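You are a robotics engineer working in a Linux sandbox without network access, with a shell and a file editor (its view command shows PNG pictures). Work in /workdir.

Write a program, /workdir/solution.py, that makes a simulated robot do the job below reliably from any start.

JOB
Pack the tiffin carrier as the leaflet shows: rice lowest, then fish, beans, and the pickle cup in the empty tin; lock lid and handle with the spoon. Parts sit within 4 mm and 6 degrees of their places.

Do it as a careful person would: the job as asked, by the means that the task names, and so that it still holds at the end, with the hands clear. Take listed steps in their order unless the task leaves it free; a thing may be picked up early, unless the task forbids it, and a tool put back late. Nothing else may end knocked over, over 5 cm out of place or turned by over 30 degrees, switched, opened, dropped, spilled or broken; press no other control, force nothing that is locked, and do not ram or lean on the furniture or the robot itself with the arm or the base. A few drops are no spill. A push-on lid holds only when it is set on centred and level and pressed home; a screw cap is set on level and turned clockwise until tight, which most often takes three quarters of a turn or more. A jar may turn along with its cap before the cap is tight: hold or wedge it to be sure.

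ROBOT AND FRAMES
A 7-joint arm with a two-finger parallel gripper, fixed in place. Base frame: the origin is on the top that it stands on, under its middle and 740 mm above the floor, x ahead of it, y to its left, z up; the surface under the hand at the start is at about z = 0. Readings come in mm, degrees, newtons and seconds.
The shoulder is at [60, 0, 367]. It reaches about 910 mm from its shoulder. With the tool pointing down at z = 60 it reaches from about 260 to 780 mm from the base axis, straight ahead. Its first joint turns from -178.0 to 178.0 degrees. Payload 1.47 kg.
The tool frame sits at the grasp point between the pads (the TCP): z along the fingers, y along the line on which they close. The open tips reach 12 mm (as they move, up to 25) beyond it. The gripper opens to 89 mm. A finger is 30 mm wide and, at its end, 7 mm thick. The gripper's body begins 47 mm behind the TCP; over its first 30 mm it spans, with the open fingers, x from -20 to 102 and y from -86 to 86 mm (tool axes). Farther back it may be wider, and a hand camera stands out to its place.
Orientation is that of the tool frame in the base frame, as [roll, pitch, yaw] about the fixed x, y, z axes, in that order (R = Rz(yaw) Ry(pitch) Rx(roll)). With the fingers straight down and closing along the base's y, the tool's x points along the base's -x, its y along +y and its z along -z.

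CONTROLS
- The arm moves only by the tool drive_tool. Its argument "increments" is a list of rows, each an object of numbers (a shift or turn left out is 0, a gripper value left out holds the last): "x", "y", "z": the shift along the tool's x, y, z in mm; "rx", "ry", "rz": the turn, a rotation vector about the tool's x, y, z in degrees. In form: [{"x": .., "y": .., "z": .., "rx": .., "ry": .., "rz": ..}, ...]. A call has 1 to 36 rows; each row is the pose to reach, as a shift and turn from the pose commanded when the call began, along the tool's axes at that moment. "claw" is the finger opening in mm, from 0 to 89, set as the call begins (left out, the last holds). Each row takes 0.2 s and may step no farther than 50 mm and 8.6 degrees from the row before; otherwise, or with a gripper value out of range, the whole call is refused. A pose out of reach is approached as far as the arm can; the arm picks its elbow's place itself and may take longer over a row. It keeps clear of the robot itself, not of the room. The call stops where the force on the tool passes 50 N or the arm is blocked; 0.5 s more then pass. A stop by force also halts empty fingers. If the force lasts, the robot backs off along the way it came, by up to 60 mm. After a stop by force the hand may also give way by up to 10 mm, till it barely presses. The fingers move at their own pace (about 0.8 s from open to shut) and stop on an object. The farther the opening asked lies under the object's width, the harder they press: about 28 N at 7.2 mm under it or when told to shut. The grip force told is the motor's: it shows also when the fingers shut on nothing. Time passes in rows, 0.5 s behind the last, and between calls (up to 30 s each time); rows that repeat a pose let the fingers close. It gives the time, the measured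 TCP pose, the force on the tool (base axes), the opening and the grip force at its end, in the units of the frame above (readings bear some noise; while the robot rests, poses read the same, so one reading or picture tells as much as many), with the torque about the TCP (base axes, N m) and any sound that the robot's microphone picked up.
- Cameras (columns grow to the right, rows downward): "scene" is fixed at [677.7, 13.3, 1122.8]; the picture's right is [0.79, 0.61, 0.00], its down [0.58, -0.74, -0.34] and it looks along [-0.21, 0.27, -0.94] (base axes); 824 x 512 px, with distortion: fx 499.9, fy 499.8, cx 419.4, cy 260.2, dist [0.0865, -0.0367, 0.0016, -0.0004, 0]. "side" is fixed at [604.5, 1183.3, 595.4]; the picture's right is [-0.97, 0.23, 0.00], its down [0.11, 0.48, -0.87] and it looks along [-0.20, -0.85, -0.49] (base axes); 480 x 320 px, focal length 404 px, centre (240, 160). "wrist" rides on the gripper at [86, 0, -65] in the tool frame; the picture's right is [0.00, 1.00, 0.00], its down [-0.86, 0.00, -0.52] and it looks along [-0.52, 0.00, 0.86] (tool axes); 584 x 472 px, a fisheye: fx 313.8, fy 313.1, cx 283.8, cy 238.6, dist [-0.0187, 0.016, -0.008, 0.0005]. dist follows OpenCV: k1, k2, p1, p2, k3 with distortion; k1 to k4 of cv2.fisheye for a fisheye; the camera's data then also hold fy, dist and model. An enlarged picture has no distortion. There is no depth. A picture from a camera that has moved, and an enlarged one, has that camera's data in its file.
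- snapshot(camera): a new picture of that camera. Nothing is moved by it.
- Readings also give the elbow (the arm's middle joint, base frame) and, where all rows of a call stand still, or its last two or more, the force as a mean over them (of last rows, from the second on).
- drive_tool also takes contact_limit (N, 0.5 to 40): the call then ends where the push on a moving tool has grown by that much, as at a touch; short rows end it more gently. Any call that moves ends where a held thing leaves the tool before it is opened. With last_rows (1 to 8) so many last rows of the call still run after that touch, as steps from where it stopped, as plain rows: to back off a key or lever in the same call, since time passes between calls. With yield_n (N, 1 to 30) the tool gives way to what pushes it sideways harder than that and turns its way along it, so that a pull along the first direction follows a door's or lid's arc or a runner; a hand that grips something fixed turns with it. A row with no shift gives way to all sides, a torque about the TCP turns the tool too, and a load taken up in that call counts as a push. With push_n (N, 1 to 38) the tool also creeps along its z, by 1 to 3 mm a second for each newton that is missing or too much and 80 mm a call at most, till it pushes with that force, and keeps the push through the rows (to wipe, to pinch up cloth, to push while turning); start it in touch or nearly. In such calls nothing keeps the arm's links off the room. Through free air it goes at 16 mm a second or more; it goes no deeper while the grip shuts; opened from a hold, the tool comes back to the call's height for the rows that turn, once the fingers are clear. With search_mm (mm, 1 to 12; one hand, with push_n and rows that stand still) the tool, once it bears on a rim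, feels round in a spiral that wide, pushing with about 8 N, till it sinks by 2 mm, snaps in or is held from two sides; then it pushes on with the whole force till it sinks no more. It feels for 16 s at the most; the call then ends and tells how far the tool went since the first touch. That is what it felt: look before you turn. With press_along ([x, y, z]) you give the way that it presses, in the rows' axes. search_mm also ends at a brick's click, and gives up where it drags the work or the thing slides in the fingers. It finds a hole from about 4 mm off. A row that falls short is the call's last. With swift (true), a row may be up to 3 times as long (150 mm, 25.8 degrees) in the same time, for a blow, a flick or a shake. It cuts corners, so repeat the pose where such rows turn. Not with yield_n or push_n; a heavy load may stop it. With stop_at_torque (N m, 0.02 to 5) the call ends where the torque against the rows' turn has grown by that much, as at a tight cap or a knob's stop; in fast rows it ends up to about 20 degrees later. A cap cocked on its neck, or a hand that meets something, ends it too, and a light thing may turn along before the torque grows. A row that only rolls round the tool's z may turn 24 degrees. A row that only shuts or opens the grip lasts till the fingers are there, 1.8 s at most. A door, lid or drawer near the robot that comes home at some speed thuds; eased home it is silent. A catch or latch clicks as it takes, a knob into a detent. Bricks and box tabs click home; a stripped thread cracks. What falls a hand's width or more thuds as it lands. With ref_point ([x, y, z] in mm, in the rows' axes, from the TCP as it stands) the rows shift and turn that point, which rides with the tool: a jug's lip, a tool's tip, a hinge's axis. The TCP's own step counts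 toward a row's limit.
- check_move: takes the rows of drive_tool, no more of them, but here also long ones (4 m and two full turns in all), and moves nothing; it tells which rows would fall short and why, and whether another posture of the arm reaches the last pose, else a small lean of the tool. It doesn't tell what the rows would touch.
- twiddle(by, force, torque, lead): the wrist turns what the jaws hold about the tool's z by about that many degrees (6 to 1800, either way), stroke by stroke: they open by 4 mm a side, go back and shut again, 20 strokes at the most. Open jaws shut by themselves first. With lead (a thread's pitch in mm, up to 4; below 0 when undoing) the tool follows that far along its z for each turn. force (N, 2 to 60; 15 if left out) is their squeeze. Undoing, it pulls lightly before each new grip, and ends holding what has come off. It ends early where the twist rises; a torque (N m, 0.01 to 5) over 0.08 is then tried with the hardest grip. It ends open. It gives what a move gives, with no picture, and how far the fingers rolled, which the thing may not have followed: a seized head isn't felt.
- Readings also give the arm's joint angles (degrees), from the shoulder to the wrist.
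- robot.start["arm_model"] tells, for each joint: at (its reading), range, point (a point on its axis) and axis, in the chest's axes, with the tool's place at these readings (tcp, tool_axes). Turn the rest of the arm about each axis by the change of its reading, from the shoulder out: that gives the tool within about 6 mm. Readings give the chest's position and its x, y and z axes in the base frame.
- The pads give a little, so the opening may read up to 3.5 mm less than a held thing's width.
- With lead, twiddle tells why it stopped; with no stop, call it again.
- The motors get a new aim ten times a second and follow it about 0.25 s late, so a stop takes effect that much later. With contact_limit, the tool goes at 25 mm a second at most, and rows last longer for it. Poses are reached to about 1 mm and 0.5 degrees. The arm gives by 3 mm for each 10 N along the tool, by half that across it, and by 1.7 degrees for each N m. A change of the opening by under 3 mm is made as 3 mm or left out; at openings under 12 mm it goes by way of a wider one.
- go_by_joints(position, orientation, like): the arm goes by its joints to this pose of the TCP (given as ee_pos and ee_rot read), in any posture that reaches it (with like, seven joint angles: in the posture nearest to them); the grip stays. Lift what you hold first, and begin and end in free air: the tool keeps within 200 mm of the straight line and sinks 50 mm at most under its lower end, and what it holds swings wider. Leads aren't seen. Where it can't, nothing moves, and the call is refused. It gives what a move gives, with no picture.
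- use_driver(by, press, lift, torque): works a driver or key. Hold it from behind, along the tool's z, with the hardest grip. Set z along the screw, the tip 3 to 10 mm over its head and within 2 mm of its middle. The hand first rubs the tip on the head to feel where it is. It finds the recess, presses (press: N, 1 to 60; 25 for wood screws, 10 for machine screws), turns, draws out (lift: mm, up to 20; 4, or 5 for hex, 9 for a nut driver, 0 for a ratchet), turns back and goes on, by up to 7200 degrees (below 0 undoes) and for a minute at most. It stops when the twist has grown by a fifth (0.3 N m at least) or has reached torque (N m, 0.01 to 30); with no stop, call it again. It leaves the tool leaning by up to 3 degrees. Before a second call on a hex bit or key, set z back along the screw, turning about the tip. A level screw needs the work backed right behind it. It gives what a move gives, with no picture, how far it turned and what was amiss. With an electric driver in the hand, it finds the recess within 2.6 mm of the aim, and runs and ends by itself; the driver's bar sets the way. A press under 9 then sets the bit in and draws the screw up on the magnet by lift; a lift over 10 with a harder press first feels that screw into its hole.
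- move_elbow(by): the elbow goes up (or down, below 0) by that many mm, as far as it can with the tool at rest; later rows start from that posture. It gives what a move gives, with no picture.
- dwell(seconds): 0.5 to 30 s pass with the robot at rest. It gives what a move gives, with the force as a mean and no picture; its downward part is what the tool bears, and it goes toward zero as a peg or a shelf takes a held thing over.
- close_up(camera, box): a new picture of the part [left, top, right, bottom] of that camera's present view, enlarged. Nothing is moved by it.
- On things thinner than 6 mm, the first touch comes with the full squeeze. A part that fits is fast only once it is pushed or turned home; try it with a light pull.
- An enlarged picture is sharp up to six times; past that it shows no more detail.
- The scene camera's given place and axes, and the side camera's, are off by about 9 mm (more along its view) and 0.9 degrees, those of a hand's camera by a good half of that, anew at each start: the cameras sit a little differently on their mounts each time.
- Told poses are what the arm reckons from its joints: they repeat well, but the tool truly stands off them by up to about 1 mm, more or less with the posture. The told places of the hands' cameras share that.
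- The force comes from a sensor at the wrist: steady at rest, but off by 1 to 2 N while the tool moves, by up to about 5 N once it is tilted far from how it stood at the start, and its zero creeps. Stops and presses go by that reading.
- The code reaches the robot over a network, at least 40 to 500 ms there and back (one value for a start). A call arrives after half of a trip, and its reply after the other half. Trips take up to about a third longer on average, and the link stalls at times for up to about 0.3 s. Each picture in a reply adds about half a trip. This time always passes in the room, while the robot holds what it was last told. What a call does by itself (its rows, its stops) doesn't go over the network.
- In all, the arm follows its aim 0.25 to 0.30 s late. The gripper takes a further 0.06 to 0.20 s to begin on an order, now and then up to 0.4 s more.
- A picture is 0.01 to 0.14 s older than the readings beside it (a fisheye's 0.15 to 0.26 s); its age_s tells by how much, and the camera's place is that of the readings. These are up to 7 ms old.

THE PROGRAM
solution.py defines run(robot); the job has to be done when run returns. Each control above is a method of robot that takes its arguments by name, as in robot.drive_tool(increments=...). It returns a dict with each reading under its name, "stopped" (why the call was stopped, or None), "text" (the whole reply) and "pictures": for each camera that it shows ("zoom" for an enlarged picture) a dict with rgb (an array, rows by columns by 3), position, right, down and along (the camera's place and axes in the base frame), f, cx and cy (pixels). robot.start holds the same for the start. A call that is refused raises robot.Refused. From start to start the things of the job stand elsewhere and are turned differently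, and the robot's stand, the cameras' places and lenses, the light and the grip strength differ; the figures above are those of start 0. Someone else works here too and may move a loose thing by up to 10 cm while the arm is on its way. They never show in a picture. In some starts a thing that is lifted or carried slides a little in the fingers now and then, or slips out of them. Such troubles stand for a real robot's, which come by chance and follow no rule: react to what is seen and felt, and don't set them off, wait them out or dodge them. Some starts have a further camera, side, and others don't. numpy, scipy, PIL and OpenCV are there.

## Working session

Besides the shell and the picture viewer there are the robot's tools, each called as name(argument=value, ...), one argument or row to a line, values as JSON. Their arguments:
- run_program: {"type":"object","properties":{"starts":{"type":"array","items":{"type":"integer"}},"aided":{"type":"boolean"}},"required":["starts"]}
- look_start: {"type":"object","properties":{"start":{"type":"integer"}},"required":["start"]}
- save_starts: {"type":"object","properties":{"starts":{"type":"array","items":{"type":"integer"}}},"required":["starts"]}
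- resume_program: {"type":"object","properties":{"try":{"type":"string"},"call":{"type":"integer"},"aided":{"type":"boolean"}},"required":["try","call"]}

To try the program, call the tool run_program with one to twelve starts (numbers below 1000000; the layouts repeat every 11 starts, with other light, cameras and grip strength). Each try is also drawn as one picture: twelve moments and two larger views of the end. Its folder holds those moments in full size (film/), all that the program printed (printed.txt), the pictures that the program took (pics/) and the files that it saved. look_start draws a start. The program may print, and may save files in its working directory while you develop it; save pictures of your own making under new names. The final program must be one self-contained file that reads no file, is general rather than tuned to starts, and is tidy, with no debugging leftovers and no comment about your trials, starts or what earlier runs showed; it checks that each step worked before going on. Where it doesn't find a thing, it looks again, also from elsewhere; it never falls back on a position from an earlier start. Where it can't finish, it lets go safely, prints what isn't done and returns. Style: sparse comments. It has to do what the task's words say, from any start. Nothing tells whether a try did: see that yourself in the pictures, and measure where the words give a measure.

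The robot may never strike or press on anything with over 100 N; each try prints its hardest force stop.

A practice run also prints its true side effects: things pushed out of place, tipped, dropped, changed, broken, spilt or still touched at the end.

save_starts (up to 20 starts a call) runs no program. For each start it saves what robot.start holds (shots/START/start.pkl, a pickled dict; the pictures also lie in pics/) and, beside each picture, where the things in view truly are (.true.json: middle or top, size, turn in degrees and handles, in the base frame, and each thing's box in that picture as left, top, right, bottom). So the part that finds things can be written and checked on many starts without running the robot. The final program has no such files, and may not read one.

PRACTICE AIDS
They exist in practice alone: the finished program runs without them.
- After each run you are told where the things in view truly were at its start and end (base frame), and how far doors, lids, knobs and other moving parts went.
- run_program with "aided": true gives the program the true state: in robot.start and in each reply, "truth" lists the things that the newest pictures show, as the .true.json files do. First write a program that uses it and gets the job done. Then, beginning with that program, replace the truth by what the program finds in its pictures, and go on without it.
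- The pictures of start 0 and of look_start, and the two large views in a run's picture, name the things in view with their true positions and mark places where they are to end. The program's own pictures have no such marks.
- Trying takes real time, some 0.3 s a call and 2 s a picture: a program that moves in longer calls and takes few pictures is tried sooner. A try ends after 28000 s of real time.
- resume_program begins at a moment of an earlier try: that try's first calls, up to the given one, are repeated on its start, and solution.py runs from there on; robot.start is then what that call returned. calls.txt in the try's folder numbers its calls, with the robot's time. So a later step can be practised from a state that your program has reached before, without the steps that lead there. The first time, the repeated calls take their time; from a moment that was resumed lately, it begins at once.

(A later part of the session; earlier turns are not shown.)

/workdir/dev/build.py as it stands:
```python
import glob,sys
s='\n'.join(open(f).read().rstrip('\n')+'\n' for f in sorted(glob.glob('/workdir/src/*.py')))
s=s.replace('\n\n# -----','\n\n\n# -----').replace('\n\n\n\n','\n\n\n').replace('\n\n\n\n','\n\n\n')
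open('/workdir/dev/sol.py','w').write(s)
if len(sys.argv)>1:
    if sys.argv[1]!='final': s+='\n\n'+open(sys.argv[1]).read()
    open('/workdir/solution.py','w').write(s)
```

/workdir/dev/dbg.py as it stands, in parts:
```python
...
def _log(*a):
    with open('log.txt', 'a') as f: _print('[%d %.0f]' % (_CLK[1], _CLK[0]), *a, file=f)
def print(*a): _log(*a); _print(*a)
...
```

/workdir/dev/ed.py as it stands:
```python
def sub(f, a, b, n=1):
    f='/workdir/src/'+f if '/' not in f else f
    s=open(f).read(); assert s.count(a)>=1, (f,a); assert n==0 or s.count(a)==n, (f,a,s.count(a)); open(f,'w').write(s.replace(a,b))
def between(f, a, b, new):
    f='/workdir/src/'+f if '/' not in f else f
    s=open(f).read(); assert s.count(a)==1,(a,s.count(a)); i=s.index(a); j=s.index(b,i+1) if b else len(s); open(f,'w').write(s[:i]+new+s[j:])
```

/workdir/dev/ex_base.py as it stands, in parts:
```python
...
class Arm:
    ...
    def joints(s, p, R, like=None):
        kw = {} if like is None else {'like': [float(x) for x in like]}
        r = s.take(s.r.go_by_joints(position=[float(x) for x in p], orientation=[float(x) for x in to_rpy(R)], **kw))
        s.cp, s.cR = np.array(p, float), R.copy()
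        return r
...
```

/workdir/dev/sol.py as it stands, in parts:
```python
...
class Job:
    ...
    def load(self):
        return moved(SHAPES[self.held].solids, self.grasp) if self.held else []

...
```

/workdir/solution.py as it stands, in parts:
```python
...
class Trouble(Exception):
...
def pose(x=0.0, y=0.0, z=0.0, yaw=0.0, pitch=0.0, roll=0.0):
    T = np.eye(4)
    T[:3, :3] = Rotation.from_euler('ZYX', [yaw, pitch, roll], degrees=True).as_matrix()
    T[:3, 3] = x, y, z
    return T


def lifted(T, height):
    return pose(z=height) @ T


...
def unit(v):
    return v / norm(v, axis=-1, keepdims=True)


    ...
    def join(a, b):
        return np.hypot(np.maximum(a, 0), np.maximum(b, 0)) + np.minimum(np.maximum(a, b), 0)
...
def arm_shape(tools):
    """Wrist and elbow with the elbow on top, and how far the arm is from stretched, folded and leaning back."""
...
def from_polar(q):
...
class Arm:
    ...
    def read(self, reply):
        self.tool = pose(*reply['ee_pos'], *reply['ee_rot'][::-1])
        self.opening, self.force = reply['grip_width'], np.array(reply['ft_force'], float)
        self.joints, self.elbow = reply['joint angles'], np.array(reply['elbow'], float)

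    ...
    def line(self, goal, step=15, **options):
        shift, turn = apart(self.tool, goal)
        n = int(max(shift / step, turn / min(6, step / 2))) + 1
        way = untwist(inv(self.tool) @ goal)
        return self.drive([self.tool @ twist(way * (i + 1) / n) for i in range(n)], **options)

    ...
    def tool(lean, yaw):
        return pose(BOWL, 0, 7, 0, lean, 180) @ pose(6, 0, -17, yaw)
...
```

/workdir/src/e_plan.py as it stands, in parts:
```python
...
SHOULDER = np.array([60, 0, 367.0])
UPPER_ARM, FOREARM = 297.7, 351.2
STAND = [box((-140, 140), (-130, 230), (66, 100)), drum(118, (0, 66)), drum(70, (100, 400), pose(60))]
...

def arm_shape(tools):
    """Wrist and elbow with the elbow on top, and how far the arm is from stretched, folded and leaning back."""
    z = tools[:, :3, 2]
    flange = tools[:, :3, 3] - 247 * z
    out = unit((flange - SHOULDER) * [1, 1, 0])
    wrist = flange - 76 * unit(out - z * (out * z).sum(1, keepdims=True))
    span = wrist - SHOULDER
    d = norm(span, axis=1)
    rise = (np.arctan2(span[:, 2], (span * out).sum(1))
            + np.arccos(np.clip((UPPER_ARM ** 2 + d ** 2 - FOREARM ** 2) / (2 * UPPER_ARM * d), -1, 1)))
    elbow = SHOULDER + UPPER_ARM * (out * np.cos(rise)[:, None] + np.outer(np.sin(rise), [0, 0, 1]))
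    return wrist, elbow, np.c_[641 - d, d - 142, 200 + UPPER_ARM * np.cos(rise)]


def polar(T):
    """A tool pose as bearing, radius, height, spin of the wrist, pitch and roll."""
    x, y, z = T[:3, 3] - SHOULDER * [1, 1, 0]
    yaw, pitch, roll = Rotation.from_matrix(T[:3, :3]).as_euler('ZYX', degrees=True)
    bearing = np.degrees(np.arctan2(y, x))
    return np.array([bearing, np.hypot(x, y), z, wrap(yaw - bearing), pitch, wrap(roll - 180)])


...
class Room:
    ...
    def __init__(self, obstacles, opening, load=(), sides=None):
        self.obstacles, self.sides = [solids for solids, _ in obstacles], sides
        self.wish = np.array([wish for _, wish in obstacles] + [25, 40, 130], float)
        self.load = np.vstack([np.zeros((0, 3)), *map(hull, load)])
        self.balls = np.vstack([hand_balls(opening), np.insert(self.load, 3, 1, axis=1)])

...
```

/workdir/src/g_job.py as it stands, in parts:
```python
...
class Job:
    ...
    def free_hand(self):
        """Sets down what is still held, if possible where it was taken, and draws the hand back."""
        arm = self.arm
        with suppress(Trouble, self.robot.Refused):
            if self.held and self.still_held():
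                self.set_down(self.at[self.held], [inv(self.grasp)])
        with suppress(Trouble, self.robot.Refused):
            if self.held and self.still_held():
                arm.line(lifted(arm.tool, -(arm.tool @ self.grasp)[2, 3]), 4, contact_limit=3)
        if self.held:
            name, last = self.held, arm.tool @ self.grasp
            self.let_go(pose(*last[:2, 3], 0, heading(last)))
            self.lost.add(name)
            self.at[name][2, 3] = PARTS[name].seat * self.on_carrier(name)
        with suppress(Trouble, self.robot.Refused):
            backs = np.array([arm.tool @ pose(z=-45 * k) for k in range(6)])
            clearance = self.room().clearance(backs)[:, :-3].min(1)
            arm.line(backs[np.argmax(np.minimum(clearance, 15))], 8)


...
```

```bash
cd /workdir; W=230 dev/lg 023 | head -120
```

```text
[325 0] calib [-4.2 -1.1 -3.7 -2.1 6.9 3.5]
[325 0] survey {'frame': ([442.0, -20.0], 138), 'spoon': ([558.0, -96.0], 52), 'cup': ([314.0, -292.0], 0), 'handle': ([674.0, 308.0], 176), 'lid': ([146.0, -312.0], 0), 'beans': ([262.0, -112.0], 0), 'rice': ([382.0, -200.0], 0),
[327 742] measure frame v1 0.63 [441.4 -20.1 0. 138. ] ([442.0, -19.0], 0.0, -42.0, 0)
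[329 742] search v2 fisheye handle 0.35 spoon 0.93 rest 0.61 leaflet 0.06
[329 742] search v3 radial handle 0.39 spoon 0.92 rest 0.54 leaflet 0.59
[329 742] survey {'frame': ([441.0, -20.0], 138)}
[329 742] ** WRONG {'handle': ([674.0, 308.0], [470.0, 61.0])}
[331 757] search v4 fisheye handle 0.22
[332 757] measure handle v5 0.05 [671.9 659.7 0.1 23.4] ([470.0, 61.0], -4.0, 159.0, 96)
[334 765] measure frame v6 0.65 [441.4 -20. -0.3 138. ] ([442.0, -19.0], 0.0, -42.0, 0)
[336 765] search v7 fisheye handle 0.36 spoon 0.93 rest 0.60 leaflet 0.06
[336 765] search v8 radial handle 0.72 spoon 0.94 rest 0.56 leaflet 0.60
[336 765] survey {'frame': ([441.0, -20.0], 138), 'handle': ([485.0, 91.0], 160)}
[336 765] ** WRONG {'handle': ([485.0, 91.0], [470.0, 61.0])}
[338 781] search v9 fisheye handle 0.88
[339 781] measure handle v10 0.55 [ 481.2 89.6 21.5 158.5 1.1 -102.6] ([470.0, 61.0], -4.0, 159.0, 96)
[339 781] take handle polar [ 6.3 487.4 42.8 -20.7 28.1 14.3] grip [-72.5 -21.7 5.8 150. 0. 90. ]
[342 791] measure handle v11 0.65 [483.5 87.8 18.4 158.4 -0.5 -97.9] ([470.0, 61.0], -4.0, 159.0, 96)
[348 802] set down handle [ 547.3 141.5 21.8 -100. 0. -105. ] polar [ 22.4 552.8 41.2 66.1 28.9 17.2] w 12.0
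[350 812] let go handle [ 29.6 -191.5 22. 121.9 -0.1 -105. ] F [0.9 0.4 0.2] w 12.0 q [ 20. 67. 16. 62. -29. 85. -43.]
[355 824] measure frame v12 0.65 [441.3 -20. -0.1 138. ] ([442.0, -19.0], 0.0, -42.0, 0)
[357 824] search v13 fisheye handle 0.76 spoon 0.93 rest 0.62 leaflet 0.06
[357 824] search v14 radial handle 0.82 spoon 0.93 rest 0.56 leaflet 0.57
[357 824] survey {'frame': ([441.0, -20.0], 138)}
[357 824] ** WRONG {'handle': ([547.0, 142.0], [578.0, 134.0])}
[359 840] search v15 fisheye handle 0.86
[360 840] measure handle v16 0.72 [ 548. 139. 20.6 -99.3 0.5 -106.2] ([578.0, 134.0], -8.0, -99.0, 105)
[360 840] take handle polar [ 13.4 560.3 31.9 67.3 -0.5 19.2] grip [ -0. -27. 52.4 180. 0. 93. ]
[363 848] measure handle v17 0.71 [ 546.9 138.4 19.9 -100. 1.2 -106.4] ([578.0, 134.0], -8.0, -99.0, 105)
[368 858] ! drive_tool touch row 7 [] [603.2, 128.4, 29.5] F [-0.3, 0.8, 0.6] w 23.5 q [ -6. 59. 22. 82. -13. 61. -63.]
[370 862] set down handle [571.9 137.2 0. -80. 0. 0. ] polar [ 15.1 520.3 58.8 84.9 0. -74. ] w 16.8
[371 867] ! drive_tool stopped in row 14: the arm was blocked (forearm on something outside) [] [559.6, 145.6, 105.2] F [0.9, -3.0, -2.1] w 16.8 q [ 82. 78. -61. 143. -8. -57. -11.]
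[371 867] Trouble: the arm was stopped.
[371 867] set down handle [ 546.9 138.4 19.9 -100. 1.2 -106.4] polar [ 13.3 558.2 29.5 66.8 -1.2 19.1] w 16.8
[373 873] move_elbow [ 2. 54. 12. 83. -2. 61. -69.]
[374 876] ! drive_tool touch row 13 [] [604.5, 129.0, 29.4] F [-0.5, 0.2, 0.5] w 16.8 q [ 2. 57. 12. 81. -3. 60. -69.]
[374 876] let go handle [ 26.7 -189.6 19.9 122.1 1.2 -106.5] F [-0.5 0.2 0.5] w 16.8 q [ 2. 57. 12. 81. -3. 60. -69.]
[379 888] measure frame v18 0.66 [441.3 -19.8 -0.3 138. ] ([442.0, -19.0], 0.0, -42.0, 0)
[381 888] search v19 fisheye handle 0.78 spoon 0.93 rest 0.60 leaflet 0.06
[381 888] search v20 radial handle 0.82 spoon 0.93 rest 0.56 leaflet 0.60
[381 888] survey {'frame': ([441.0, -20.0], 138)}
[381 888] ** WRONG {'handle': ([547.0, 138.0], [577.0, 135.0])}
[383 905] search v21 fisheye handle 0.86
[384 905] measure handle v22 0.71 [ 547.3 139.9 20.8 -99.6 0.7 -106.2] ([577.0, 135.0], -8.0, -99.0, 105)
[384 905] take handle polar [ 13.4 559.7 32.2 67. -0.7 19.2] grip [ -0. -27. 52.4 180. 0. 93. ]
[387 913] measure handle v23 0.74 [ 546.5 139.3 19.7 -100. 1. -106.3] ([577.0, 135.0], -8.0, -99.0, 105)
[392 923] ! drive_tool touch row 8 [] [603.2, 129.3, 29.4] F [-0.5, 0.8, 1.0] w 22.7 q [ -2. 58. 17. 81. -9. 61. -65.]
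[394 927] set down handle [571.9 137.2 0. -80. 0. 0. ] polar [ 15.1 520.3 58.8 84.9 0. -74. ] w 16.8
[395 932] ** MOVED leaflet ([413.0, 314.0], 0.0, 45.0, 0) -> ([410.0, 316.0], 0.0, 44.0, 0)
[395 932] ! drive_tool stopped in row 15: the arm was blocked (forearm on something outside) [] [556.2, 142.0, 91.4] F [1.3, -3.1, -2.0] w 16.8 q [ 71. 78. -46. 140. 12. -70. -31.]
[395 932] Trouble: the arm was stopped.
[395 932] set down handle [ 546.5 139.3 19.7 -100. 1. -106.3] polar [ 13.4 558.4 29.4 66.7 -0.9 19.5] w 16.8
[397 940] ! drive_tool touch row 12 [] [604.0, 128.7, 29.1] F [-0.6, 0.7, 0.2] w 16.8 q [ -6. 59. 22. 80. -13. 62. -62.]
[397 940] let go handle [ 27.4 -189. 19.6 121.6 0.9 -106.5] F [-0.6 0.7 0.2] w 16.8 q [ -6. 59. 22. 80. -13. 62. -62.]
[402 952] measure frame v24 0.65 [441.6 -19.6 0.2 137.4] ([442.0, -19.0], 0.0, -42.0, 0)
[404 952] search v25 fisheye handle 0.81 spoon 0.93 rest 0.59 leaflet 0.06
[404 952] search v26 radial handle 0.82 spoon 0.94 rest 0.56 leaflet 0.56
[404 952] survey {'frame': ([442.0, -20.0], 137)}
[404 952] ** WRONG {'handle': ([546.0, 139.0], [577.0, 135.0])}
[406 968] search v27 fisheye handle 0.85
[407 968] measure handle v28 0.72 [ 546.9 139.9 20.5 -99.9 0.6 -106.2] ([577.0, 135.0], -8.0, -100.0, 105)
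[407 968] take handle polar [ 13.4 559.2 31.9 66.6 -0.6 19.2] grip [ -0. -27. 52.4 180. 0. 93. ]
[410 976] measure handle v29 0.73 [ 545.8 139.3 19.8 -100.3 1. -106.4] ([577.0, 135.0], -8.0, -100.0, 105)
[415 986] ! drive_tool touch row 8 [] [602.0, 129.2, 29.4] F [-0.4, 0.9, 0.9] w 22.7 q [ -7. 59. 24. 82. -15. 61. -61.]
[417 990] set down handle [571.9 137.2 0. -80. 0. 0. ] polar [ 15.1 520.3 58.8 84.9 0. -74. ] w 16.8
[418 995] ! drive_tool stopped in row 15: the arm was blocked (forearm on something outside) [] [556.9, 146.1, 88.0] F [1.0, -2.8, -2.1] w 16.8 q [ 74. 80. -50. 140. 6. -67. -25.]
[418 995] Trouble: the arm was stopped.
[418 995] set down handle [ 545.8 139.3 19.8 -100.3 1. -106.4] polar [ 13.4 557.2 29.4 66.3 -1. 19.1] w 16.8
[419 1000] ** MOVED frame ([444.0, -20.0], 0.0, -43.0, 0) -> ([448.0, -17.0], 0.0, -48.0, 0)
[419 1000] ** MOVED rice ([443.0, -19.0], 4.0, 136.0, 0) -> ([447.0, -15.0], 4.0, 132.0, 0)
[419 1000] ** MOVED fish ([443.0, -20.0], 44.0, -43.0, 0) -> ([447.0, -17.0], 44.0, -48.0, 0)
[419 1000] ** MOVED beans ([444.0, -20.0], 84.0, -42.0, 0) -> ([448.0, -17.0], 84.0, -47.0, 0)
[419 1000] ** MOVED empty ([444.0, -19.0], 124.0, -43.0, 0) -> ([448.0, -16.0], 124.0, -47.0, 0)
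[419 1000] ** MOVED cup ([441.0, -19.0], 129.0, -21.0, 0) -> ([445.0, -16.0], 129.0, -26.0, 0)
[419 1000] ** MOVED lid ([443.0, -19.0], 164.0, -44.0, 0) -> ([447.0, -16.0], 164.0, -49.0, 0)
[420 1001] move_elbow [ 2. 54. 11. 84. -2. 61. -69.]
[421 1004] ! drive_tool touch row 12 [] [602.2, 128.6, 29.4] F [-0.4, 0.7, 0.6] w 16.8 q [ 2. 56. 11. 83. -2. 59. -69.]
[421 1004] let go handle [ 30.4 -187.1 19.6 122.3 1.1 -106.2] F [-0.4 0.7 0.6] w 16.8 q [ 2. 56. 11. 83. -2. 59. -69.]
[426 1016] measure frame v30 0.63 [447.6 -17.3 0.1 132.3] ([448.0, -17.0], 0.0, -48.0, 0)
[428 1016] search v31 fisheye handle 0.82 spoon 0.93 rest 0.61 leaflet 0.07
[428 1016] search v32 radial handle 0.78 spoon 0.94 rest 0.54 leaflet 0.58
[428 1016] survey {'frame': ([448.0, -17.0], 132)}
[428 1016] ** WRONG {'handle': ([546.0, 139.0], [576.0, 135.0])}
[430 1032] search v33 fisheye handle 0.81
[431 1032] measure handle v34 0.71 [ 545.9 139.6 20.6 -100.2 0.6 -106.2] ([576.0, 135.0], -8.0, -100.0, 105)
[431 1032] take handle polar [ 13.4 558. 32. 66.4 -0.6 19.2] grip [ -0. -27. 52.4 180. 0. 93. ]
[434 1040] measure handle v35 0.73 [ 544.9 138.7 20.2 -100.5 0.9 -106.9] ([576.0, 135.0], -8.0, -100.0, 105)
[439 1050] ! drive_tool touch row 8 [] [601.4, 128.2, 29.4] F [-0.9, 0.5, 1.1] w 22.7 q [ -2. 58. 16. 81. -7. 61. -66.]
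[441 1054] set down handle [571.9 137.2 0. -80. 0. 0. ] polar [ 15.1 520.3 58.8 84.9 0. -74. ] w 16.8
[442 1059] ** MOVED leaflet ([408.0, 318.0], 0.0, 43.0, 0) -> ([403.0, 323.0], 0.0, 43.0, 0)
[442 1059] ! drive_tool stopped in row 15: the arm was blocked [] [561.4, 144.7, 95.9] F [0.9, -2.8, -2.2] w 16.5 q [ 76. 75. -49. 141. 11. -60. -28.]
[442 1059] Trouble: the arm was stopped.
[442 1059] set down handle [ 544.9 138.7 20.2 -100.5 0.9 -106.9] polar [ 13.3 556.4 29.4 65.9 -0.8 20. ] w 16.5
[444 1067] ! drive_tool touch row 12 [] [602.2, 128.0, 30.1] F [-0.1, 0.8, -0.1] w 16.8 q [ -3. 58. 18. 81. -9. 62. -64.]
[444 1067] let go handle [ 49.2 -177.5 21.1 127. 0.7 -107.1] F [-0.1 0.8 -0.1] w 16.8 q [ -3. 58. 18. 81. -9. 62. -64.]
[449 1079] measure frame v36 0.61 [447.4 -17.4 -0.2 132.4] ([448.0, -17.0], 0.0, -48.0, 0)
[451 1079] search v37 fisheye handle 0.81 spoon 0.93 rest 0.60 leaflet 0.07
[451 1079] search v38 radial handle 0.81 spoon 0.94 rest 0.54 leaflet 0.50
[451 1079] survey {'frame': ([447.0, -17.0], 132)}
[451 1079] ** WRONG {'handle': ([545.0, 139.0], [576.0, 135.0])}
[453 1094] search v39 fisheye handle 0.82
[454 1094] measure handle v40 0.71 [ 546.5 140.4 20.7 -100.9 0.5 -106.2] ([576.0, 135.0], -8.0, -101.0, 105)
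[454 1094] take handle polar [ 13.4 558.5 32. 65.7 -0.5 19.2] grip [ -0. -27. 52.4 180. 0. 93. ]
[457 1103] measure handle v41 0.72 [ 545.3 138.6 20.1 -100.6 0. -106.8] ([576.0, 135.0], -8.0, -101.0, 105)
[462 1112] ! drive_tool touch row 6 [] [602.0, 127.9, 29.6] F [-0.4, -0.1, 1.0] w 25.5 q [ -7. 60. 24. 80. -16. 63. -60.]
[464 1116] set down handle [571.9 137.2 0. -80. 0. 0. ] polar [ 15.1 520.3 58.8 84.9 0. -74. ] w 16.8
[465 1122] ** MOVED leaflet ([403.0, 323.0], 0.0, 43.0, 0) -> ([268.0, 414.0], -40.0, 38.0, 99)
[465 1122] ! drive_tool stopped in row 16: the arm was blocked (forearm on something outside) [] [567.3, 142.5, 95.0] F [2.2, -3.8, -2.0] w 16.8 q [ 76. 90. -48. 136. 24. -71. -23.]
[465 1122] Trouble: the arm was stopped.
[465 1122] set down handle [ 545.3 138.6 20.1 -100.6 0. -106.8] polar [ 13.3 556.9 29.6 66.1 0. 20. ] w 16.8
[467 1130] ! drive_tool touch row 13 [] [602.6, 128.2, 29.9] F [0.2, 0.8, 0.8] w 16.8 q [ -5. 59. 22. 80. -13. 63. -62.]
[467 1130] let go handle [ 49. -178.3 20.5 126.8 0.1 -106.9] F [0.2 0.8 0.8] w 16.8 q [ -5. 59. 22. 80. -13. 63. -62.]
[472 1142] measure frame v42 0.67 [447.4 -17. 0.1 132.4] ([448.0, -17.0], 0.0, -48.0, 0)
[474 1142] search v43 fisheye handle 0.83 spoon 0.94 rest 0.60 leaflet 0.05
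[474 1142] search v44 radial handle 0.77 spoon 0.94 rest 0.54 leaflet 0.05
[474 1142] survey {'frame': ([447.0, -17.0], 132)}
[474 1142] ** WRONG {'handle': ([545.0, 139.0], [575.0, 136.0]), 'leaflet': ([418.0, 324.0], [268.0, 414.0])}
[476 1157] search v45 fisheye handle 0.83
[477 1157] measure handle v46 0.71 [ 545.5 140.8 20.6 -100.9 0.5 -106.2] ([575.0, 136.0], -8.0, -101.0, 105)
[477 1157] take handle polar [ 13.5 557.6 31.9 65.6 -0.5 19.2] grip [ -0. -27. 52.4 180. 0. 93. ]
```

View /workdir/runs/023_start12/film.png

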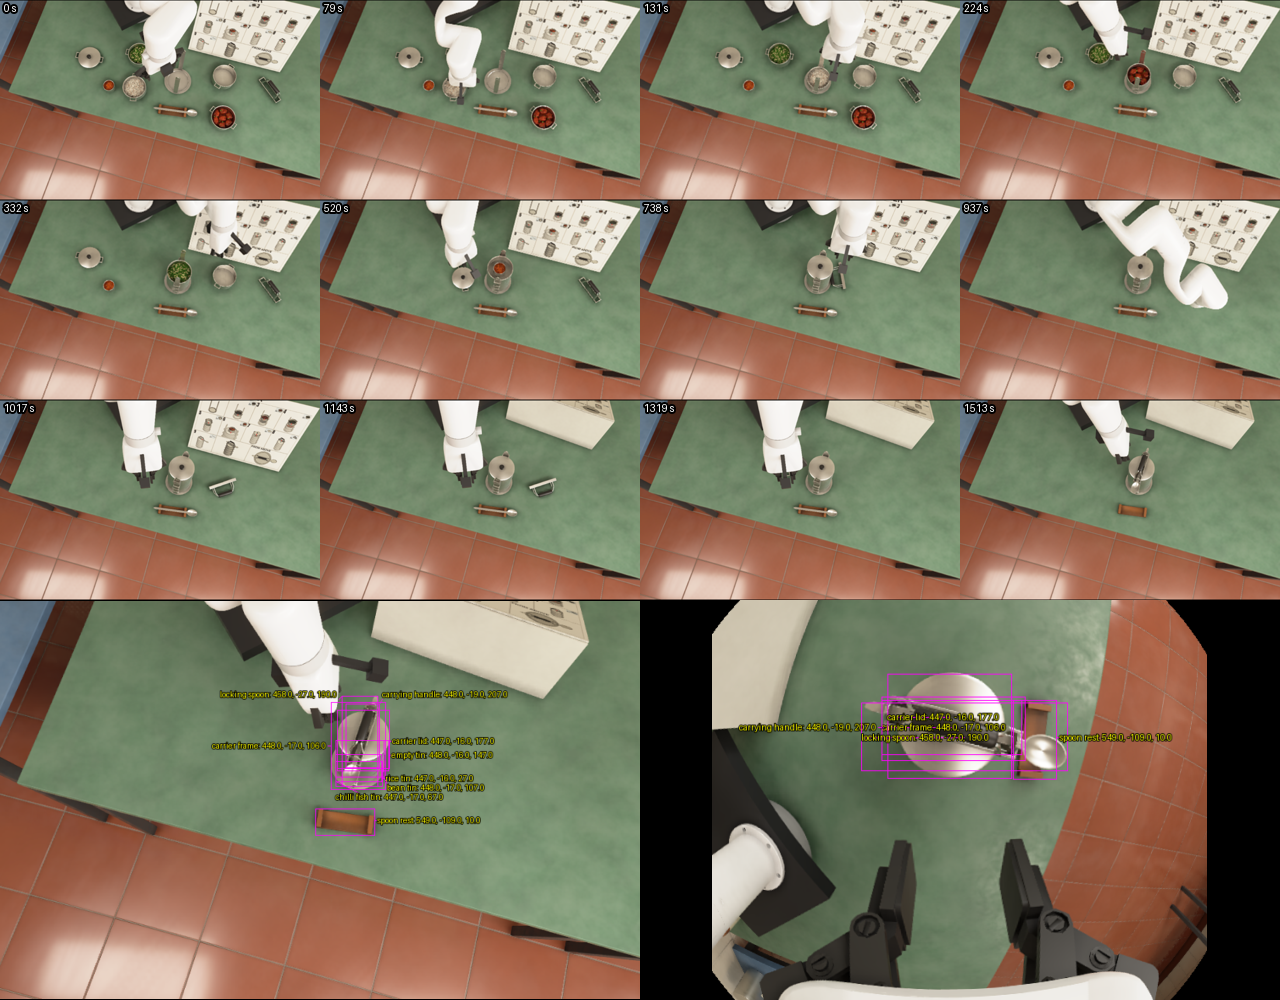

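```bash
cd /workdir; W=200 dev/lg 023 | sed -n '121,$p' | grep -v 'search\|survey\|WRONG\|measure frame' | head -70; python3 - <<'E'
import pickle
s=pickle.load(open('/workdir/shots/0/start.pkl','rb'))
print(s['arm_model'])
E
```

```text
[480 1166] measure handle v47 0.72 [ 544.3 139.1 20. -100.5 -0.2 -106.5] ([575.0, 136.0], -8.0, -101.0, 105)
[485 1176] ! drive_tool touch row 7 [] [600.8, 128.9, 29.1] F [0.2, 0.8, 0.7] w 22.7 q [ -8. 60. 26. 81. -18. 62. -59.]
[487 1180] set down handle [571.9 137.2 0. -80. 0. 0. ] polar [ 15.1 520.3 58.8 84.9 0. -74. ] w 16.8
[488 1185] ! drive_tool stopped in row 16: the arm was blocked (forearm on something outside) [] [560.3, 151.4, 100.7] F [1.8, -3.0, -2.5] w 16.8 q [ 86. 96. -57. 140. 13. -66. -7.]
[488 1185] Trouble: the arm was stopped.
[488 1185] set down handle [ 544.3 139.1 20. -100.5 -0.2 -106.5] polar [ 13.4 555.9 29.1 65.8 0.1 19.4] w 16.8
[489 1190] ! drive_tool stopped in row 15: the held thing left the tool [] [600.1, 128.7, 48.6] F [0.2, 0.5, 0.0] w 0.0 q [ -9. 57. 27. 83. -18. 63. -58.]
[489 1190] let go handle [ 50.3 -176.1 39.5 127. -0.2 -106.5] F [0.2 0.5 0. ] w 0.0 q [ -9. 57. 27. 83. -18. 63. -58.]
[498 1217] measure handle v52 0.74 [ 537.6 144.7 20.5 -94.1 0.9 -106.3] ([568.0, 143.0], -8.0, -94.0, 105)
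[498 1217] take handle polar [ 14.7 553.4 31.8 -108.8 0.9 -19.3] grip [ 0. -27. 52.4 0. 0. -93. ]
[501 1226] measure handle v53 0.73 [ 537.7 146.8 21.2 -94.5 0.7 -108. ] ([568.0, 143.0], -8.0, -94.0, 105)
[506 1236] ! drive_tool touch row 5 [] [595.6, 142.6, 29.7] F [-0.1, 0.0, 0.5] w 22.7 q [ -7. 61. 27. 79. -19. 66. 117.]
[508 1239] set down handle [ 295.6 -109.9 0. -20. 0. 0. ] polar [-27.1 261. 58.8 7.1 0. 74. ] w 16.8
[509 1243] ! drive_tool stopped in row 5: the held thing left the tool [] [613.0, 86.9, 60.1] F [0.0, -0.1, -0.4] w 0.0 q [-12. 53. 25. 87. -18. 59. 117.]
[509 1243] Trouble: the arm was stopped.
[509 1243] let go handle [ 9.7 -157. 45.3 128.1 0.6 -101.7] F [ 0. -0.1 -0.4] w 0.0 q [-12. 53. 25. 87. -18. 59. 117.]
[518 1269] measure handle v58 0.74 [ 545.8 136.4 20.6 -97.3 0.5 -106.2] ([576.0, 133.0], -8.0, -97.0, 105)
[518 1269] take handle polar [ 13.4 558.3 32. -110.6 0.5 -19.2] grip [ 0. -27. 52.4 0. 0. -93. ]
[521 1279] measure handle v59 0.72 [ 546. 138.8 21.1 -97.8 0.8 -107.7] ([576.0, 133.0], -8.0, -97.0, 105)
[526 1288] ! drive_tool touch row 7 [] [603.0, 131.4, 29.4] F [-0.7, 0.4, 1.2] w 22.7 q [ -3. 60. 19. 78. -11. 64. 114.]
[528 1292] set down handle [ 295.6 -109.9 0. -20. 0. 0. ] polar [-27.1 261. 58.8 7.1 0. 74. ] w 16.8
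[531 1306] move_elbow [-73. 42. 7. 132. 40. 76. -82.]
[532 1309] ! drive_tool touch row 13 [] [292.4, -119.2, 59.9] F [1.0, -2.6, 1.5] w 16.8 q [-72. 46. 7. 130. 40. 74. -82.]
[532 1309] let go handle [ 34.7 171.8 3.3 -152.1 0.2 -13.1] F [ 1. -2.6 1.5] w 16.8 q [-72. 46. 7. 130. 40. 74. -82.]
[541 1335] measure handle v64 0.62 [ 298.1 -106.9 0.3 159.5] ([299.0, -107.0], 0.0, -20.0, 0)
[541 1335] take handle polar [-24.2 261. 60. 3.7 0. 0. ] grip [ -0. -0. 60. 180. 0. 180.]
[544 1344] measure handle v65 0.60 [ 298.2 -106.5 -0.4 159.1] ([299.0, -107.0], 0.0, -20.0, 0)
[551 1356] grasp handle v66 0.61 d=1.3 off [ 1. -0.1 0.4 -0.2 0.2 0.2] at [ 298.3 -107.1 19. 158.8 -0.1 0.1] ([299.0, -107.0], 20.0, -21.0, 0) F [-0.2 -0.8 -1.4] w 16.8
[553 1364] move_elbow [-20. -27. 11. 147. 6. 60. 34.]
[555 1364] grasp handle v68 0.60 d=2.3 off [ 0.8 -0.1 0.1 -2.3 -0.3 0.6] at [380.9 -49.9 236.8 132.1 -0.5 2.2] ([382.0, -50.0], 237.0, -47.0, 3) F [-0.3 -0.4 -1.3] w 16.5
[559 1372] grasp handle v69 0.56 d=3.1 off [ 0.2 -0.2 2. -3. 0.5 -0. ] at [446.6 -17.9 220.5 133.1 1.1 0.9] ([447.0, -17.0], 222.0, -47.0, 1) F [-0.2 -0.4 -1.5] w 16.5
[563 1377] grasp handle v70 0.59 d=1.1 off [ 0.1 0.1 2.6 -2.7 0.9 -0.3] at [446.9 -17.9 221.6 132.4 0.1 -0.3] ([448.0, -18.0], 224.0, -48.0, 1) F [-0.4 -0.4 -1.3] w 16.5
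[570 1391] let go handle [ -1.4 0.3 174. 0. 0.4 -0.2] F [-1.1 0.5 2.8] w 16.5 q [-19. -10. 15. 143. 7. 44. 39.]
[575 1400] seat v72 0.63 [-1.5 0.9 -0.1 -0.8 0.1 -0.2]
[582 1419] measure spoon v77 0.87 [555.4 -99.3 13. 52.6 -0.2 -0.1] ([557.0, -99.0], 15.0, 53.0, 0)
[584 1419] measure rest v79 0.66 [ 548.5 -108.7 -0.3 52.6] ([549.0, -109.0], 0.0, 53.0, 0)
[584 1419] take spoon polar [ -4.1 543. 33.8 56.7 14.8 -0.1] grip [ 76. 0. 20.5 0. 15. 180. ]
[587 1430] measure spoon v80 0.84 [ 554.8 -100.4 13.8 52.5 0.1 0.2] ([557.0, -99.0], 15.0, 53.0, 0)
[594 1442] grasp spoon v81 0.78 d=0.8 off [ 0.1 -0.2 -0.1 -0.1 0.1 0.2] at [ 554.4 -100.4 33.6 52.4 0.2 -0.1] ([556.0, -99.0], 35.0, 53.0, 0) F [-0.1 -0.5 -1.1] w 28.8
[597 1451] grasp spoon v83 0.77 d=0.9 off [ 0.5 0.1 -0.1 -0.2 0.3 0.2] at [545. 38.7 233. -47.2 -0.1 -0.2] ([547.0, 37.0], 233.0, -47.0, 0) F [-0.3 0.2 -0.7] w 28.8
[602 1461] grasp spoon v84 0.84 d=0.4 off [ 0.6 0.4 -0.2 -0.2 0.4 0.2] at [ 563.5 -141.6 186.8 -48. 0.1 0.4] ([565.0, -143.0], 188.0, -48.0, 0) F [ 0. -0.5 -0.5] w 28.8
[606 1466] window v85 0.68 [447.7 -16.5 -1.1 132.4] polar [-19.6 587.5 207.9 -28.1 15.5 0.6]
[611 1472] grasp spoon v86 0.84 d=0.6 off [ 0.8 0.3 -0. -0.2 0.5 0.2] at [ 551.7 -130.7 186.7 -48. 0.3 -0.2] ([553.0, -132.0], 188.0, -48.0, 0) F [ 0. -0.2 -0.3] w 28.8
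[620 1490] grasp spoon v87 0.74 d=0.5 off [ 0.7 0.5 -0.4 -0.2 0.8 0.3] at [479.7 -52.3 186.8 -47.5 -0.1 -0.3] ([481.0, -54.0], 187.0, -47.0, 0) F [-0.3 -0.3 -0.3] w 28.8
[626 1503] let go spoon [ -13. 0.1 186.8 -179.9 0. -0.3] F [-0.1 -0.5 -0.2] w 28.8 q [ 6. 17. -22. 116. 16. 63. 23.]
[631 1513] seat v89 0.74 [0.9 0.6 0. 0. 0.1 0. ]
[631 1513] The carrier is packed and locked.
[631 1513] real time 1009
{'at': [77.28, -50.74, -59.27, 130.97, -42.07, 83.23, -143.47], 'range': [[-175.0, 175.0], [-116.0, 118.0], [-175.0, 175.0], [-3.0, 181.0], [-175.0, 175.0], [-95.0, 178.0], [-175.0, 175.0]], 'point': [[60.0, 0.0, 0.0], [60.0, 0.0, 0.0], [10.0, -221.3, 185.4], [57.8, -214.7, 206.2], [367.6, -50.2, 223.6], [367.6, -50.2, 223.6], [428.8, -4.9, 126.7]], 'axis': [[0.0, 0.0, 1.0], [-0.9754, 0.2202, 0.0], [-0.1705, -0.7553, 0.6328], [-0.3787, 0.6431, 0.6656], [0.7987, 0.5905, -0.1162], [-0.5945, 0.8041, 0.0002], [0.0012, 0.0011, -1.0]], 'slides': [False, False, False, False, False, False, False], 'tcp': [429.0, -4.8, -23.1], 'tool_axes': [[-1.0, 0.0009, -0.0012], [0.0009, 1.0, 0.0011], [0.0012, 0.0011, -1.0]]}
```

```bash
cd /workdir; cat > dev/ex9.py <<'E'

def run(robot):
    arm = Arm(robot)
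    def bend(T):
        w, e, _ = arm_shape(T[None]); w, e = w[0], e[0]
        f = unit(w - e); side = unit(np.cross([0, 0, 1], f)); n = np.cross(side, f)
        a = np.radians(12.75); ax = f * np.cos(a) - n * np.sin(a) * np.sign(n[2]); n = np.cross(side, ax); n = -n * np.sign(n[2])
        z = T[:3, 2]
        return np.degrees(np.arccos(z @ ax)), np.degrees(np.arctan2(z @ side, z @ n)), e
    arm.line(lifted(arm.tool, 400 - arm.tool[2, 3]), 20)
    for r, z in ((300, 200), (450, 200), (600, 200)):
        for d in (0, 35, 70, 105, 180):
            base = from_polar([-50, r, z, 0, 0, 0])[0]
            hi = lifted(base, 150)
            turn = Rotation.from_matrix(hi[:3, :3]).as_euler('xyz', degrees=True)
            arm.read(robot.go_by_joints(position=hi[:3, 3].tolist(), orientation=turn.tolist(), like=[-50., 0, 0, 110, 0, 70, 0]))
            arm.line(base, 20)
            out = []
            for t in (0, 15, 30, 45, 60, 75):
                T = base.copy(); T[:3, :3] = (pose(yaw=-50 + d) @ pose(pitch=-t) @ pose(yaw=50 - d) @ base)[:3, :3]
                try: ok = arm.line(T, 12)
                except Trouble: ok = False
                b, a, e = bend(T)
                out.append('%d:b%.0f/%.0f j3=%.0f j5=%.0f j6=%.0f de=%.0f' % (t, b, a, arm.joints[2], arm.joints[4], arm.joints[5], norm(e - arm.elbow)) + ('' if ok else ' X'))
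                if not ok: break
            _log(r, d, ' | '.join(out))
E
python3 dev/build.py dev/dbg.py; cat dev/ex9.py >> solution.py
```

```text
(no output)
```

run_program(
  starts=[0],
  aided=true,
)

```text
start 0: the program ran to its end; ended at 225 s after 115 calls; force stops 0; side effects: none; picture: runs/024_start0/film.png
truly, at the start (base frame, mm): carrier frame middle [347.0, 258.0, 106.0], turned -38.0 degrees; rice tin middle [556.0, 8.0, 23.0], turned 59.0 degrees; chilli fish tin middle [497.0, 540.0, 23.0], turned -136.0 degrees; bean tin middle [283.0, 82.0, 23.0], turned 65.0 degrees; empty tin middle [268.0, 480.0, 23.0], turned -59.0 degrees; pickle cup middle [407.0, 66.0, 15.0], turned -23.0 degrees; carrier lid middle [266.0, -117.0, 13.0], turned 79.0 degrees; carrying handle middle [263.0, 713.0, 30.0], turned 42.0 degrees; locking spoon middle [519.0, 228.0, 19.0], turned 80.0 degrees; spoon rest middle [517.0, 216.0, 10.0], turned 80.0 degrees
truly, at the end (base frame, mm): carrier frame middle [347.0, 258.0, 106.0], turned -38.0 degrees; rice tin middle [556.0, 8.0, 23.0], turned 59.0 degrees; chilli fish tin middle [497.0, 540.0, 23.0], turned -136.0 degrees; bean tin middle [283.0, 82.0, 23.0], turned 65.0 degrees; empty tin middle [268.0, 480.0, 23.0], turned -59.0 degrees; pickle cup middle [407.0, 66.0, 15.0], turned -23.0 degrees; carrier lid middle [266.0, -117.0, 13.0], turned 79.0 degrees; carrying handle middle [263.0, 713.0, 30.0], turned 42.0 degrees; locking spoon middle [519.0, 228.0, 19.0], turned 80.0 degrees
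```

```bash
cd /workdir; W=300 dev/lg 024
```

```text
[0 0] 300 0 0:b40/-0 j3=-2 j5=-1 j6=40 de=4 | 15:b22/-0 j3=-2 j5=-2 j6=22 de=4 | 30:b1/-180 j3=-24 j5=-64 j6=1 de=26 | 45:b46/-0 j3=-60 j5=-140 j6=16 de=194 | 60:b78/0 j3=-62 j5=-144 j6=18 de=391 X
[0 0] 300 35 0:b40/-0 j3=-2 j5=-0 j6=40 de=4 | 15:b28/22 j3=-11 j5=8 j6=26 de=33 | 30:b26/64 j3=-31 j5=19 j6=12 de=105 | 45:b39/95 j3=-67 j5=-48 j6=17 de=205 X
[0 0] 300 70 0:b40/-0 j3=-2 j5=-1 j6=40 de=3 | 15:b39/24 j3=-16 j5=14 j6=36 de=37 | 30:b45/45 j3=-32 j5=30 j6=37 de=70 | 45:b56/55 j3=-47 j5=45 j6=47 de=71 | 60:b67/55 j3=-62 j5=60 j6=67 de=38 | 75:b76/43 j3=-56 j5=71 j6=99 de=112
[0 0] 300 105 0:b40/-0 j3=-1 j5=-0 j6=40 de=2 | 15:b48/18 j3=-12 j5=14 j6=46 de=19 | 30:b58/28 j3=-21 j5=27 j6=57 de=16 | 45:b70/31 j3=-26 j5=37 j6=72 de=12 | 60:b81/30 j3=-27 j5=43 j6=87 de=40 | 75:b91/25 j3=-25 j5=46 j6=103 de=58
[0 0] 300 180 0:b40/-0 j3=-2 j5=-1 j6=40 de=3 | 15:b56/-0 j3=-2 j5=-0 j6=56 de=1 | 30:b72/-0 j3=-2 j5=0 j6=72 de=1 | 45:b87/-0 j3=-2 j5=0 j6=87 de=3 | 60:b101/-0 j3=-2 j5=1 j6=101 de=5 | 75:b116/-0 j3=-0 j5=0 j6=116 de=1
[0 0] 450 0 0:b42/-0 j3=-3 j5=1 j6=42 de=1 | 15:b19/-0 j3=-3 j5=0 j6=19 de=1 | 30:b7/-180 j3=-3 j5=1 j6=-6 de=1 | 45:b37/-180 j3=-3 j5=-0 j6=-37 de=3 | 60:b69/0 j3=-3 j5=-0 j6=-69 de=6 | 75:b71/180 j3=-39 j5=6 j6=-94 de=160
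[0 0] 450 35 0:b42/-0 j3=-1 j5=1 j6=42 de=1 | 15:b26/23 j3=0 j5=20 j6=25 de=4 | 30:b21/78 j3=2 j5=64 j6=19 de=10 | 45:b35/117 j3=-1 j5=99 j6=28 de=27 | 60:b56/133 j3=-5 j5=113 j6=46 de=58 | 75:b79/23 j3=-9 j5=117 j6=69 de=83
[0 0] 450 70 0:b42/-0 j3=-2 j5=0 j6=42 de=1 | 15:b38/24 j3=-1 j5=24 j6=38 de=5 | 30:b43/47 j3=-1 j5=47 j6=43 de=10 | 45:b53/62 j3=-2 j5=62 j6=54 de=17 | 60:b66/69 j3=-1 j5=70 j6=67 de=25 | 75:b79/71 j3=-1 j5=75 j6=81 de=35
[0 0] 450 105 0:b42/-0 j3=1 j5=-0 j6=42 de=1 | 15:b50/18 j3=1 j5=18 j6=50 de=3 | 30:b62/29 j3=1 j5=30 j6=62 de=3 | 45:b75/35 j3=2 j5=37 j6=75 de=5 | 60:b88/38 j3=3 j5=43 j6=88 de=12 | 75:b100/40 j3=5 j5=47 j6=100 de=26
[0 0] 450 180 0:b42/-0 j3=3 j5=-0 j6=42 de=2 | 15:b63/-0 j3=2 j5=-1 j6=62 de=3 | 30:b83/-0 j3=2 j5=-1 j6=83 de=4 | 45:b103/-0 j3=2 j5=-1 j6=103 de=3 | 60:b125/-0 j3=1 j5=-1 j6=125 de=2 | 75:b150/0 j3=1 j5=-1 j6=144 de=18 X
[0 0] 600 0 0:b54/-0 j3=-0 j5=0 j6=54 de=1 | 15:b29/-0 j3=-0 j5=0 j6=29 de=1 | 30:b3/-0 j3=0 j5=1 j6=3 de=1 | 45:b23/-180 j3=-0 j5=1 j6=-23 de=2 | 60:b49/-180 j3=0 j5=0 j6=-50 de=2 | 75:b73/180 j3=-1 j5=-0 j6=-73 de=3
[0 0] 600 35 0:b54/-0 j3=0 j5=-0 j6=54 de=1 | 15:b35/16 j3=6 j5=11 j6=35 de=7 | 30:b23/56 j3=21 j5=33 j6=18 de=21 | 45:b29/105 j3=52 j5=60 j6=6 de=83 | 60:b46/128 j3=80 j5=66 j6=-15 de=239 | 75:b65/139 j3=85 j5=49 j6=-18 de=331
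[0 0] 600 70 0:b54/-0 j3=0 j5=-1 j6=54 de=1 | 15:b48/20 j3=7 j5=15 j6=48 de=8 | 30:b49/41 j3=15 j5=31 j6=46 de=18 | 45:b56/59 j3=21 j5=46 j6=49 de=32 | 60:b66/71 j3=28 j5=55 j6=55 de=53 | 75:b79/79 j3=31 j5=61 j6=64 de=73
[0 0] 600 105 0:b54/-0 j3=2 j5=-1 j6=54 de=3 | 15:b63/16 j3=7 j5=11 j6=62 de=10 | 30:b74/28 j3=11 j5=20 j6=73 de=18 | 45:b88/37 j3=15 j5=28 j6=84 de=27 | 60:b102/45 j3=19 j5=33 j6=96 de=33 | 75:b116/55 j3=24 j5=38 j6=109 de=28
[0 0] 600 180 0:b54/-0 j3=0 j5=0 j6=54 de=1 | 15:b80/-0 j3=-0 j5=0 j6=80 de=1 | 30:b115/0 j3=-0 j5=0 j6=110 de=14 X
```

```bash
cd /workdir; python3 - <<'E'
import sys; sys.path.insert(0,'dev')
from ed import *
between('e_plan.py','def arm_shape(tools):','def polar(T):','''def arm_shape(tools):
    """Wrist and elbow with the elbow on top, and the arm's limits.

    These tell how far it is from stretched, folded, leaning back, and from a straight wrist, where the elbow swings out.
    """
    z = tools[:, :3, 2]
    flange = tools[:, :3, 3] - 247 * z
    out = unit((flange - SHOULDER) * [1, 1, 0])
    wrist = flange - 76 * unit(out - z * (out * z).sum(1, keepdims=True))
    span = wrist - SHOULDER
    d = norm(span, axis=1)
    rise = (np.arctan2(span[:, 2], (span * out).sum(1))
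            + np.arccos(np.clip((UPPER_ARM ** 2 + d ** 2 - FOREARM ** 2) / (2 * UPPER_ARM * d), -1, 1)))
    elbow = SHOULDER + UPPER_ARM * (out * np.cos(rise)[:, None] + np.outer(np.sin(rise), [0, 0, 1]))
    slope = np.arctan2((wrist - elbow)[:, 2], ((wrist - elbow) * out).sum(1)) - FOREARM_KINK
    bend = (z * out).sum(1) * np.sin(slope) - z[:, 2] * np.cos(slope)
    return wrist, elbow, np.c_[641 - d, d - 142, 200 + UPPER_ARM * np.cos(rise), 100 * bend]


''')
sub('e_plan.py','UPPER_ARM, FOREARM = 297.7, 351.2','UPPER_ARM, FOREARM, FOREARM_KINK = 297.7, 351.2, np.radians(12.75)')
sub('e_plan.py','[25, 40, 130]','[25, 40, 130, 30]')
sub('g_job.py','[:, :-3]','[:, :-4]')
E
python3 dev/build.py; cd dev; python3 - <<'E'
from tv import *
for r in (300,450,600,700,780):
    print(r,[[int(arm_shape(from_polar([0,r,z,0,p,0]))[2][0,3]) for p in (0,-14,-28,-45)] for z in (40,200,380)])
E
for m in "move 200" "handleF 88" "spoonF 22 v"; do python3 t_res.py $m; done
```

```text
300 [[1, -45, -86, -99], [64, 39, 4, -71], [96, 89, 77, 60]]
450 [[30, -11, -53, -90], [66, 35, -5, -59], [94, 79, 55, 12]]
600 [[59, 21, -20, -65], [80, 50, 11, -39], [98, 83, 56, 9]]
700 [[83, 46, 4, -42], [94, 67, 29, -21], [98, 92, 65, 19]]
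780 [[94, 80, 31, -19], [99, 92, 49, -2], [99, 99, 80, 33]]
3 lid [ 121. -134.] r 147.0 df 393.0 False the lid is out of reach
8 handle [ 812. -362.] r 835.0 df 392.0 False the handle is out of reach
7 beans [135. 175.] r 191.0 df 169.0 False the beans is out of reach
4 fish [ 691. -594.] r 866.0 df 406.0 False the fish is out of reach
4 fish [ 747. -570.] r 892.0 df 418.0 False the fish is out of reach
7 beans [130. 161.] r 176.0 df 183.0 False the beans is out of reach
move 194 / 200 [177  23] 28s
1 handle [ 400. -176.] r 383.0 df 162.0 False the handle is out of reach
2 handle [308. 199.] r 318.0 df 133.0 False the handle is out of reach
9 handle [231.  86.] r 192.0 df 215.0 False the handle is out of reach
2 handle [334. -22.] r 275.0 df 179.0 False the handle is out of reach
5 handle [375. 123.] r 338.0 df 139.0 False the handle is out of reach
9 handle [ 380. -120.] r 342.0 df 177.0 False the handle is out of reach
10 handle [223. 148.] r 220.0 df 148.0 False the handle is out of reach
10 handle [451. 310.] r 499.0 df 161.0 False the handle is out of reach
8 handle [373.  -5.] r 313.0 df 182.0 False the handle is out of reach
10 handle [382. 369.] r 490.0 df 198.0 False the handle is out of reach
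handleF 78 / 88 [ 0 57 31] 106s
0 spoon [219. 340.] r 376.0 df 152.0 True M[r381 s-53 p0/0 > r519 s52 p0/0 z27] R[r562 s47 p34/0 > r620 s79 p-81/0 z0]
1 spoon [ 445. -170.] r 421.0 df 151.0 True M[r413 s-38 p0/0 > r491 s68 p0/0 z27] R[r470 s-104 p34/0 > r528 s104 p-81/0 z0]
2 spoon [378. 263.] r 413.0 df 138.0 False the spoon is out of reach
3 spoon [350. 162.] r 332.0 df 101.0 False M[r336 s63 p0/0 > r539 s-9 p0/0 z7] M[r539 s-9 p0/0 > r539 s-9 p0/0 z7] M[r539 s-9 p0/0 > r539 s-9 p0/0 z7] M[r539 s-9 p0/0 > r539 s-9 p0/0 z7] M[r539 s-9 p0/0 > r539 s-9 p0/0 z7] M[r539 s-9 p0/0 > r539 s-9 p0/0 z7]
4 spoon [ 462. -101.] r 414.0 df 143.0 False M[r424 s6 p0/0 > r449 s4 p0/0 z27] M[r516 s4 p34/0 > r516 s4 p34/0 z27] M[r516 s4 p34/0 > r516 s4 p34/0 z27] M[r516 s4 p34/0 > r516 s4 p34/0 z27] M[r516 s4 p34/0 > r516 s4 p34/0 z27] M[r516 s4 p34/0 > r516 s4 p34/0 z27]
5 spoon [338. 354.] r 450.0 df 94.0 True M[r422 s108 p0/0 > r459 s-122 p0/0 z27] R[r552 s44 p34/0 > r620 s79 p-81/0 z0]
6 spoon [591. 169.] r 557.0 df 164.0 True M[r555 s-97 p0/0 > r502 s61 p0/0 z27] R[r537 s55 p34/0 > r620 s-79 p-81/0 z0]
7 spoon [ 86. 170.] r 172.0 df 208.0 False the spoon is out of reach
8 spoon [ 404. -132.] r 369.0 df 79.0 False M[r358 s-102 p20/0 > r291 s-34 p20/0 z7] M[r275 s-37 p20/0 > r279 s-9 p20/0 z7] M[r279 s-9 p20/0 > r279 s-9 p20/0 z7] M[r279 s-9 p20/0 > r279 s-9 p20/0 z7] M[r279 s-9 p20/0 > r279 s-9 p20/0 z7] M[r279 s-9 p20/0 > r279 s-9 p20/0 z7]
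9 spoon [ 365. -127.] r 331.0 df 188.0 True M[r330 s-90 p0/0 > r474 s-129 p0/0 z27] R[r520 s44 p34/0 > r620 s79 p-81/0 z0]
10 spoon [499.  17.] r 439.0 df 201.0 True M[r429 s-12 p0/0 > r511 s71 p0/0 z27] R[r493 s78 p-40/0 > r438 s70 p76/0 z0]
0 spoon [310.  66.] r 259.0 df 195.0 True M[r260 s-97 p-20/0 > r525 s-128 p-19/0 z27] R[r562 s47 p34/0 > r620 s79 p-81/0 z0]
1 spoon [ 320. -165.] r 308.0 df 191.0 True M[r336 s17 p0/0 > r520 s61 p0/0 z27] R[r544 s56 p34/0 > r528 s104 p-81/0 z0]
2 spoon [506. 248.] r 511.0 df 142.0 False M[r514 s-65 p0/0 > r629 s-4 p0/0 z7] M[r629 s-4 p0/0 > r629 s-4 p0/0 z7] M[r629 s-4 p0/0 > r629 s-4 p0/0 z7] M[r629 s-4 p0/0 > r629 s-4 p0/0 z7] M[r629 s-4 p0/0 > r629 s-4 p0/0 z7] M[r629 s-4 p0/0 > r629 s-4 p0/0 z7]
3 spoon [375.  15.] r 315.0 df 107.0 False M[r317 s-82 p20/0 > r309 s4 p20/0 z7] M[r309 s4 p20/0 > r309 s4 p20/0 z7] M[r309 s4 p20/0 > r309 s4 p20/0 z7] M[r309 s4 p20/0 > r309 s4 p20/0 z7] M[r309 s4 p20/0 > r309 s4 p20/0 z7] M[r309 s4 p20/0 > r309 s4 p20/0 z7]
4 spoon [535. -52.] r 478.0 df 195.0 False M[r456 s-149 p0/0 > r415 s-174 p0/0 z27] M[r516 s4 p34/0 > r516 s4 p34/0 z27] M[r516 s4 p34/0 > r516 s4 p34/0 z27] M[r516 s4 p34/0 > r516 s4 p34/0 z27] M[r516 s4 p34/0 > r516 s4 p34/0 z27] M[r516 s4 p34/0 > r516 s4 p34/0 z27]
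5 spoon [419. 369.] r 515.0 df 126.0 True M[r526 s65 p0/0 > r519 s48 p0/0 z27] R[r552 s44 p34/0 > r620 s79 p-81/0 z0]
6 spoon [434. -30.] r 375.0 df 97.0 True M[r435 s-27 p0/0 > r470 s-109 p0/0 z27] R[r537 s55 p34/0 > r620 s-79 p-81/0 z0]
7 spoon [233. 438.] r 471.0 df 133.0 True M[r479 s-29 p0/0 > r388 s37 p0/0 z27] R[r443 s32 p34/0 > r620 s84 p-81/0 z0]
8 spoon [ 396. -246.] r 417.0 df 127.0 False M[r421 s-61 p0/0 > r630 s29 p0/0 z27] M[r630 s29 p0/0 > r630 s29 p0/0 z27] M[r630 s29 p0/0 > r630 s29 p0/0 z27] M[r630 s29 p0/0 > r630 s29 p0/0 z27] M[r630 s29 p0/0 > r630 s29 p0/0 z27] M[r630 s29 p0/0 > r630 s29 p0/0 z27]
9 spoon [515. 252.] r 520.0 df 219.0 True M[r525 s57 p0/0 > r474 s50 p0/0 z27] R[r520 s44 p34/0 > r620 s79 p-81/0 z0]
10 spoon [383.  -3.] r 323.0 df 175.0 True M[r330 s45 p0/0 > r527 s66 p0/0 z27] R[r558 s-119 p-40/0 > r530 s-90 p76/0 z0]
spoonF 13 / 22 [ 0  2 13  0  0  0  7] 29s
```

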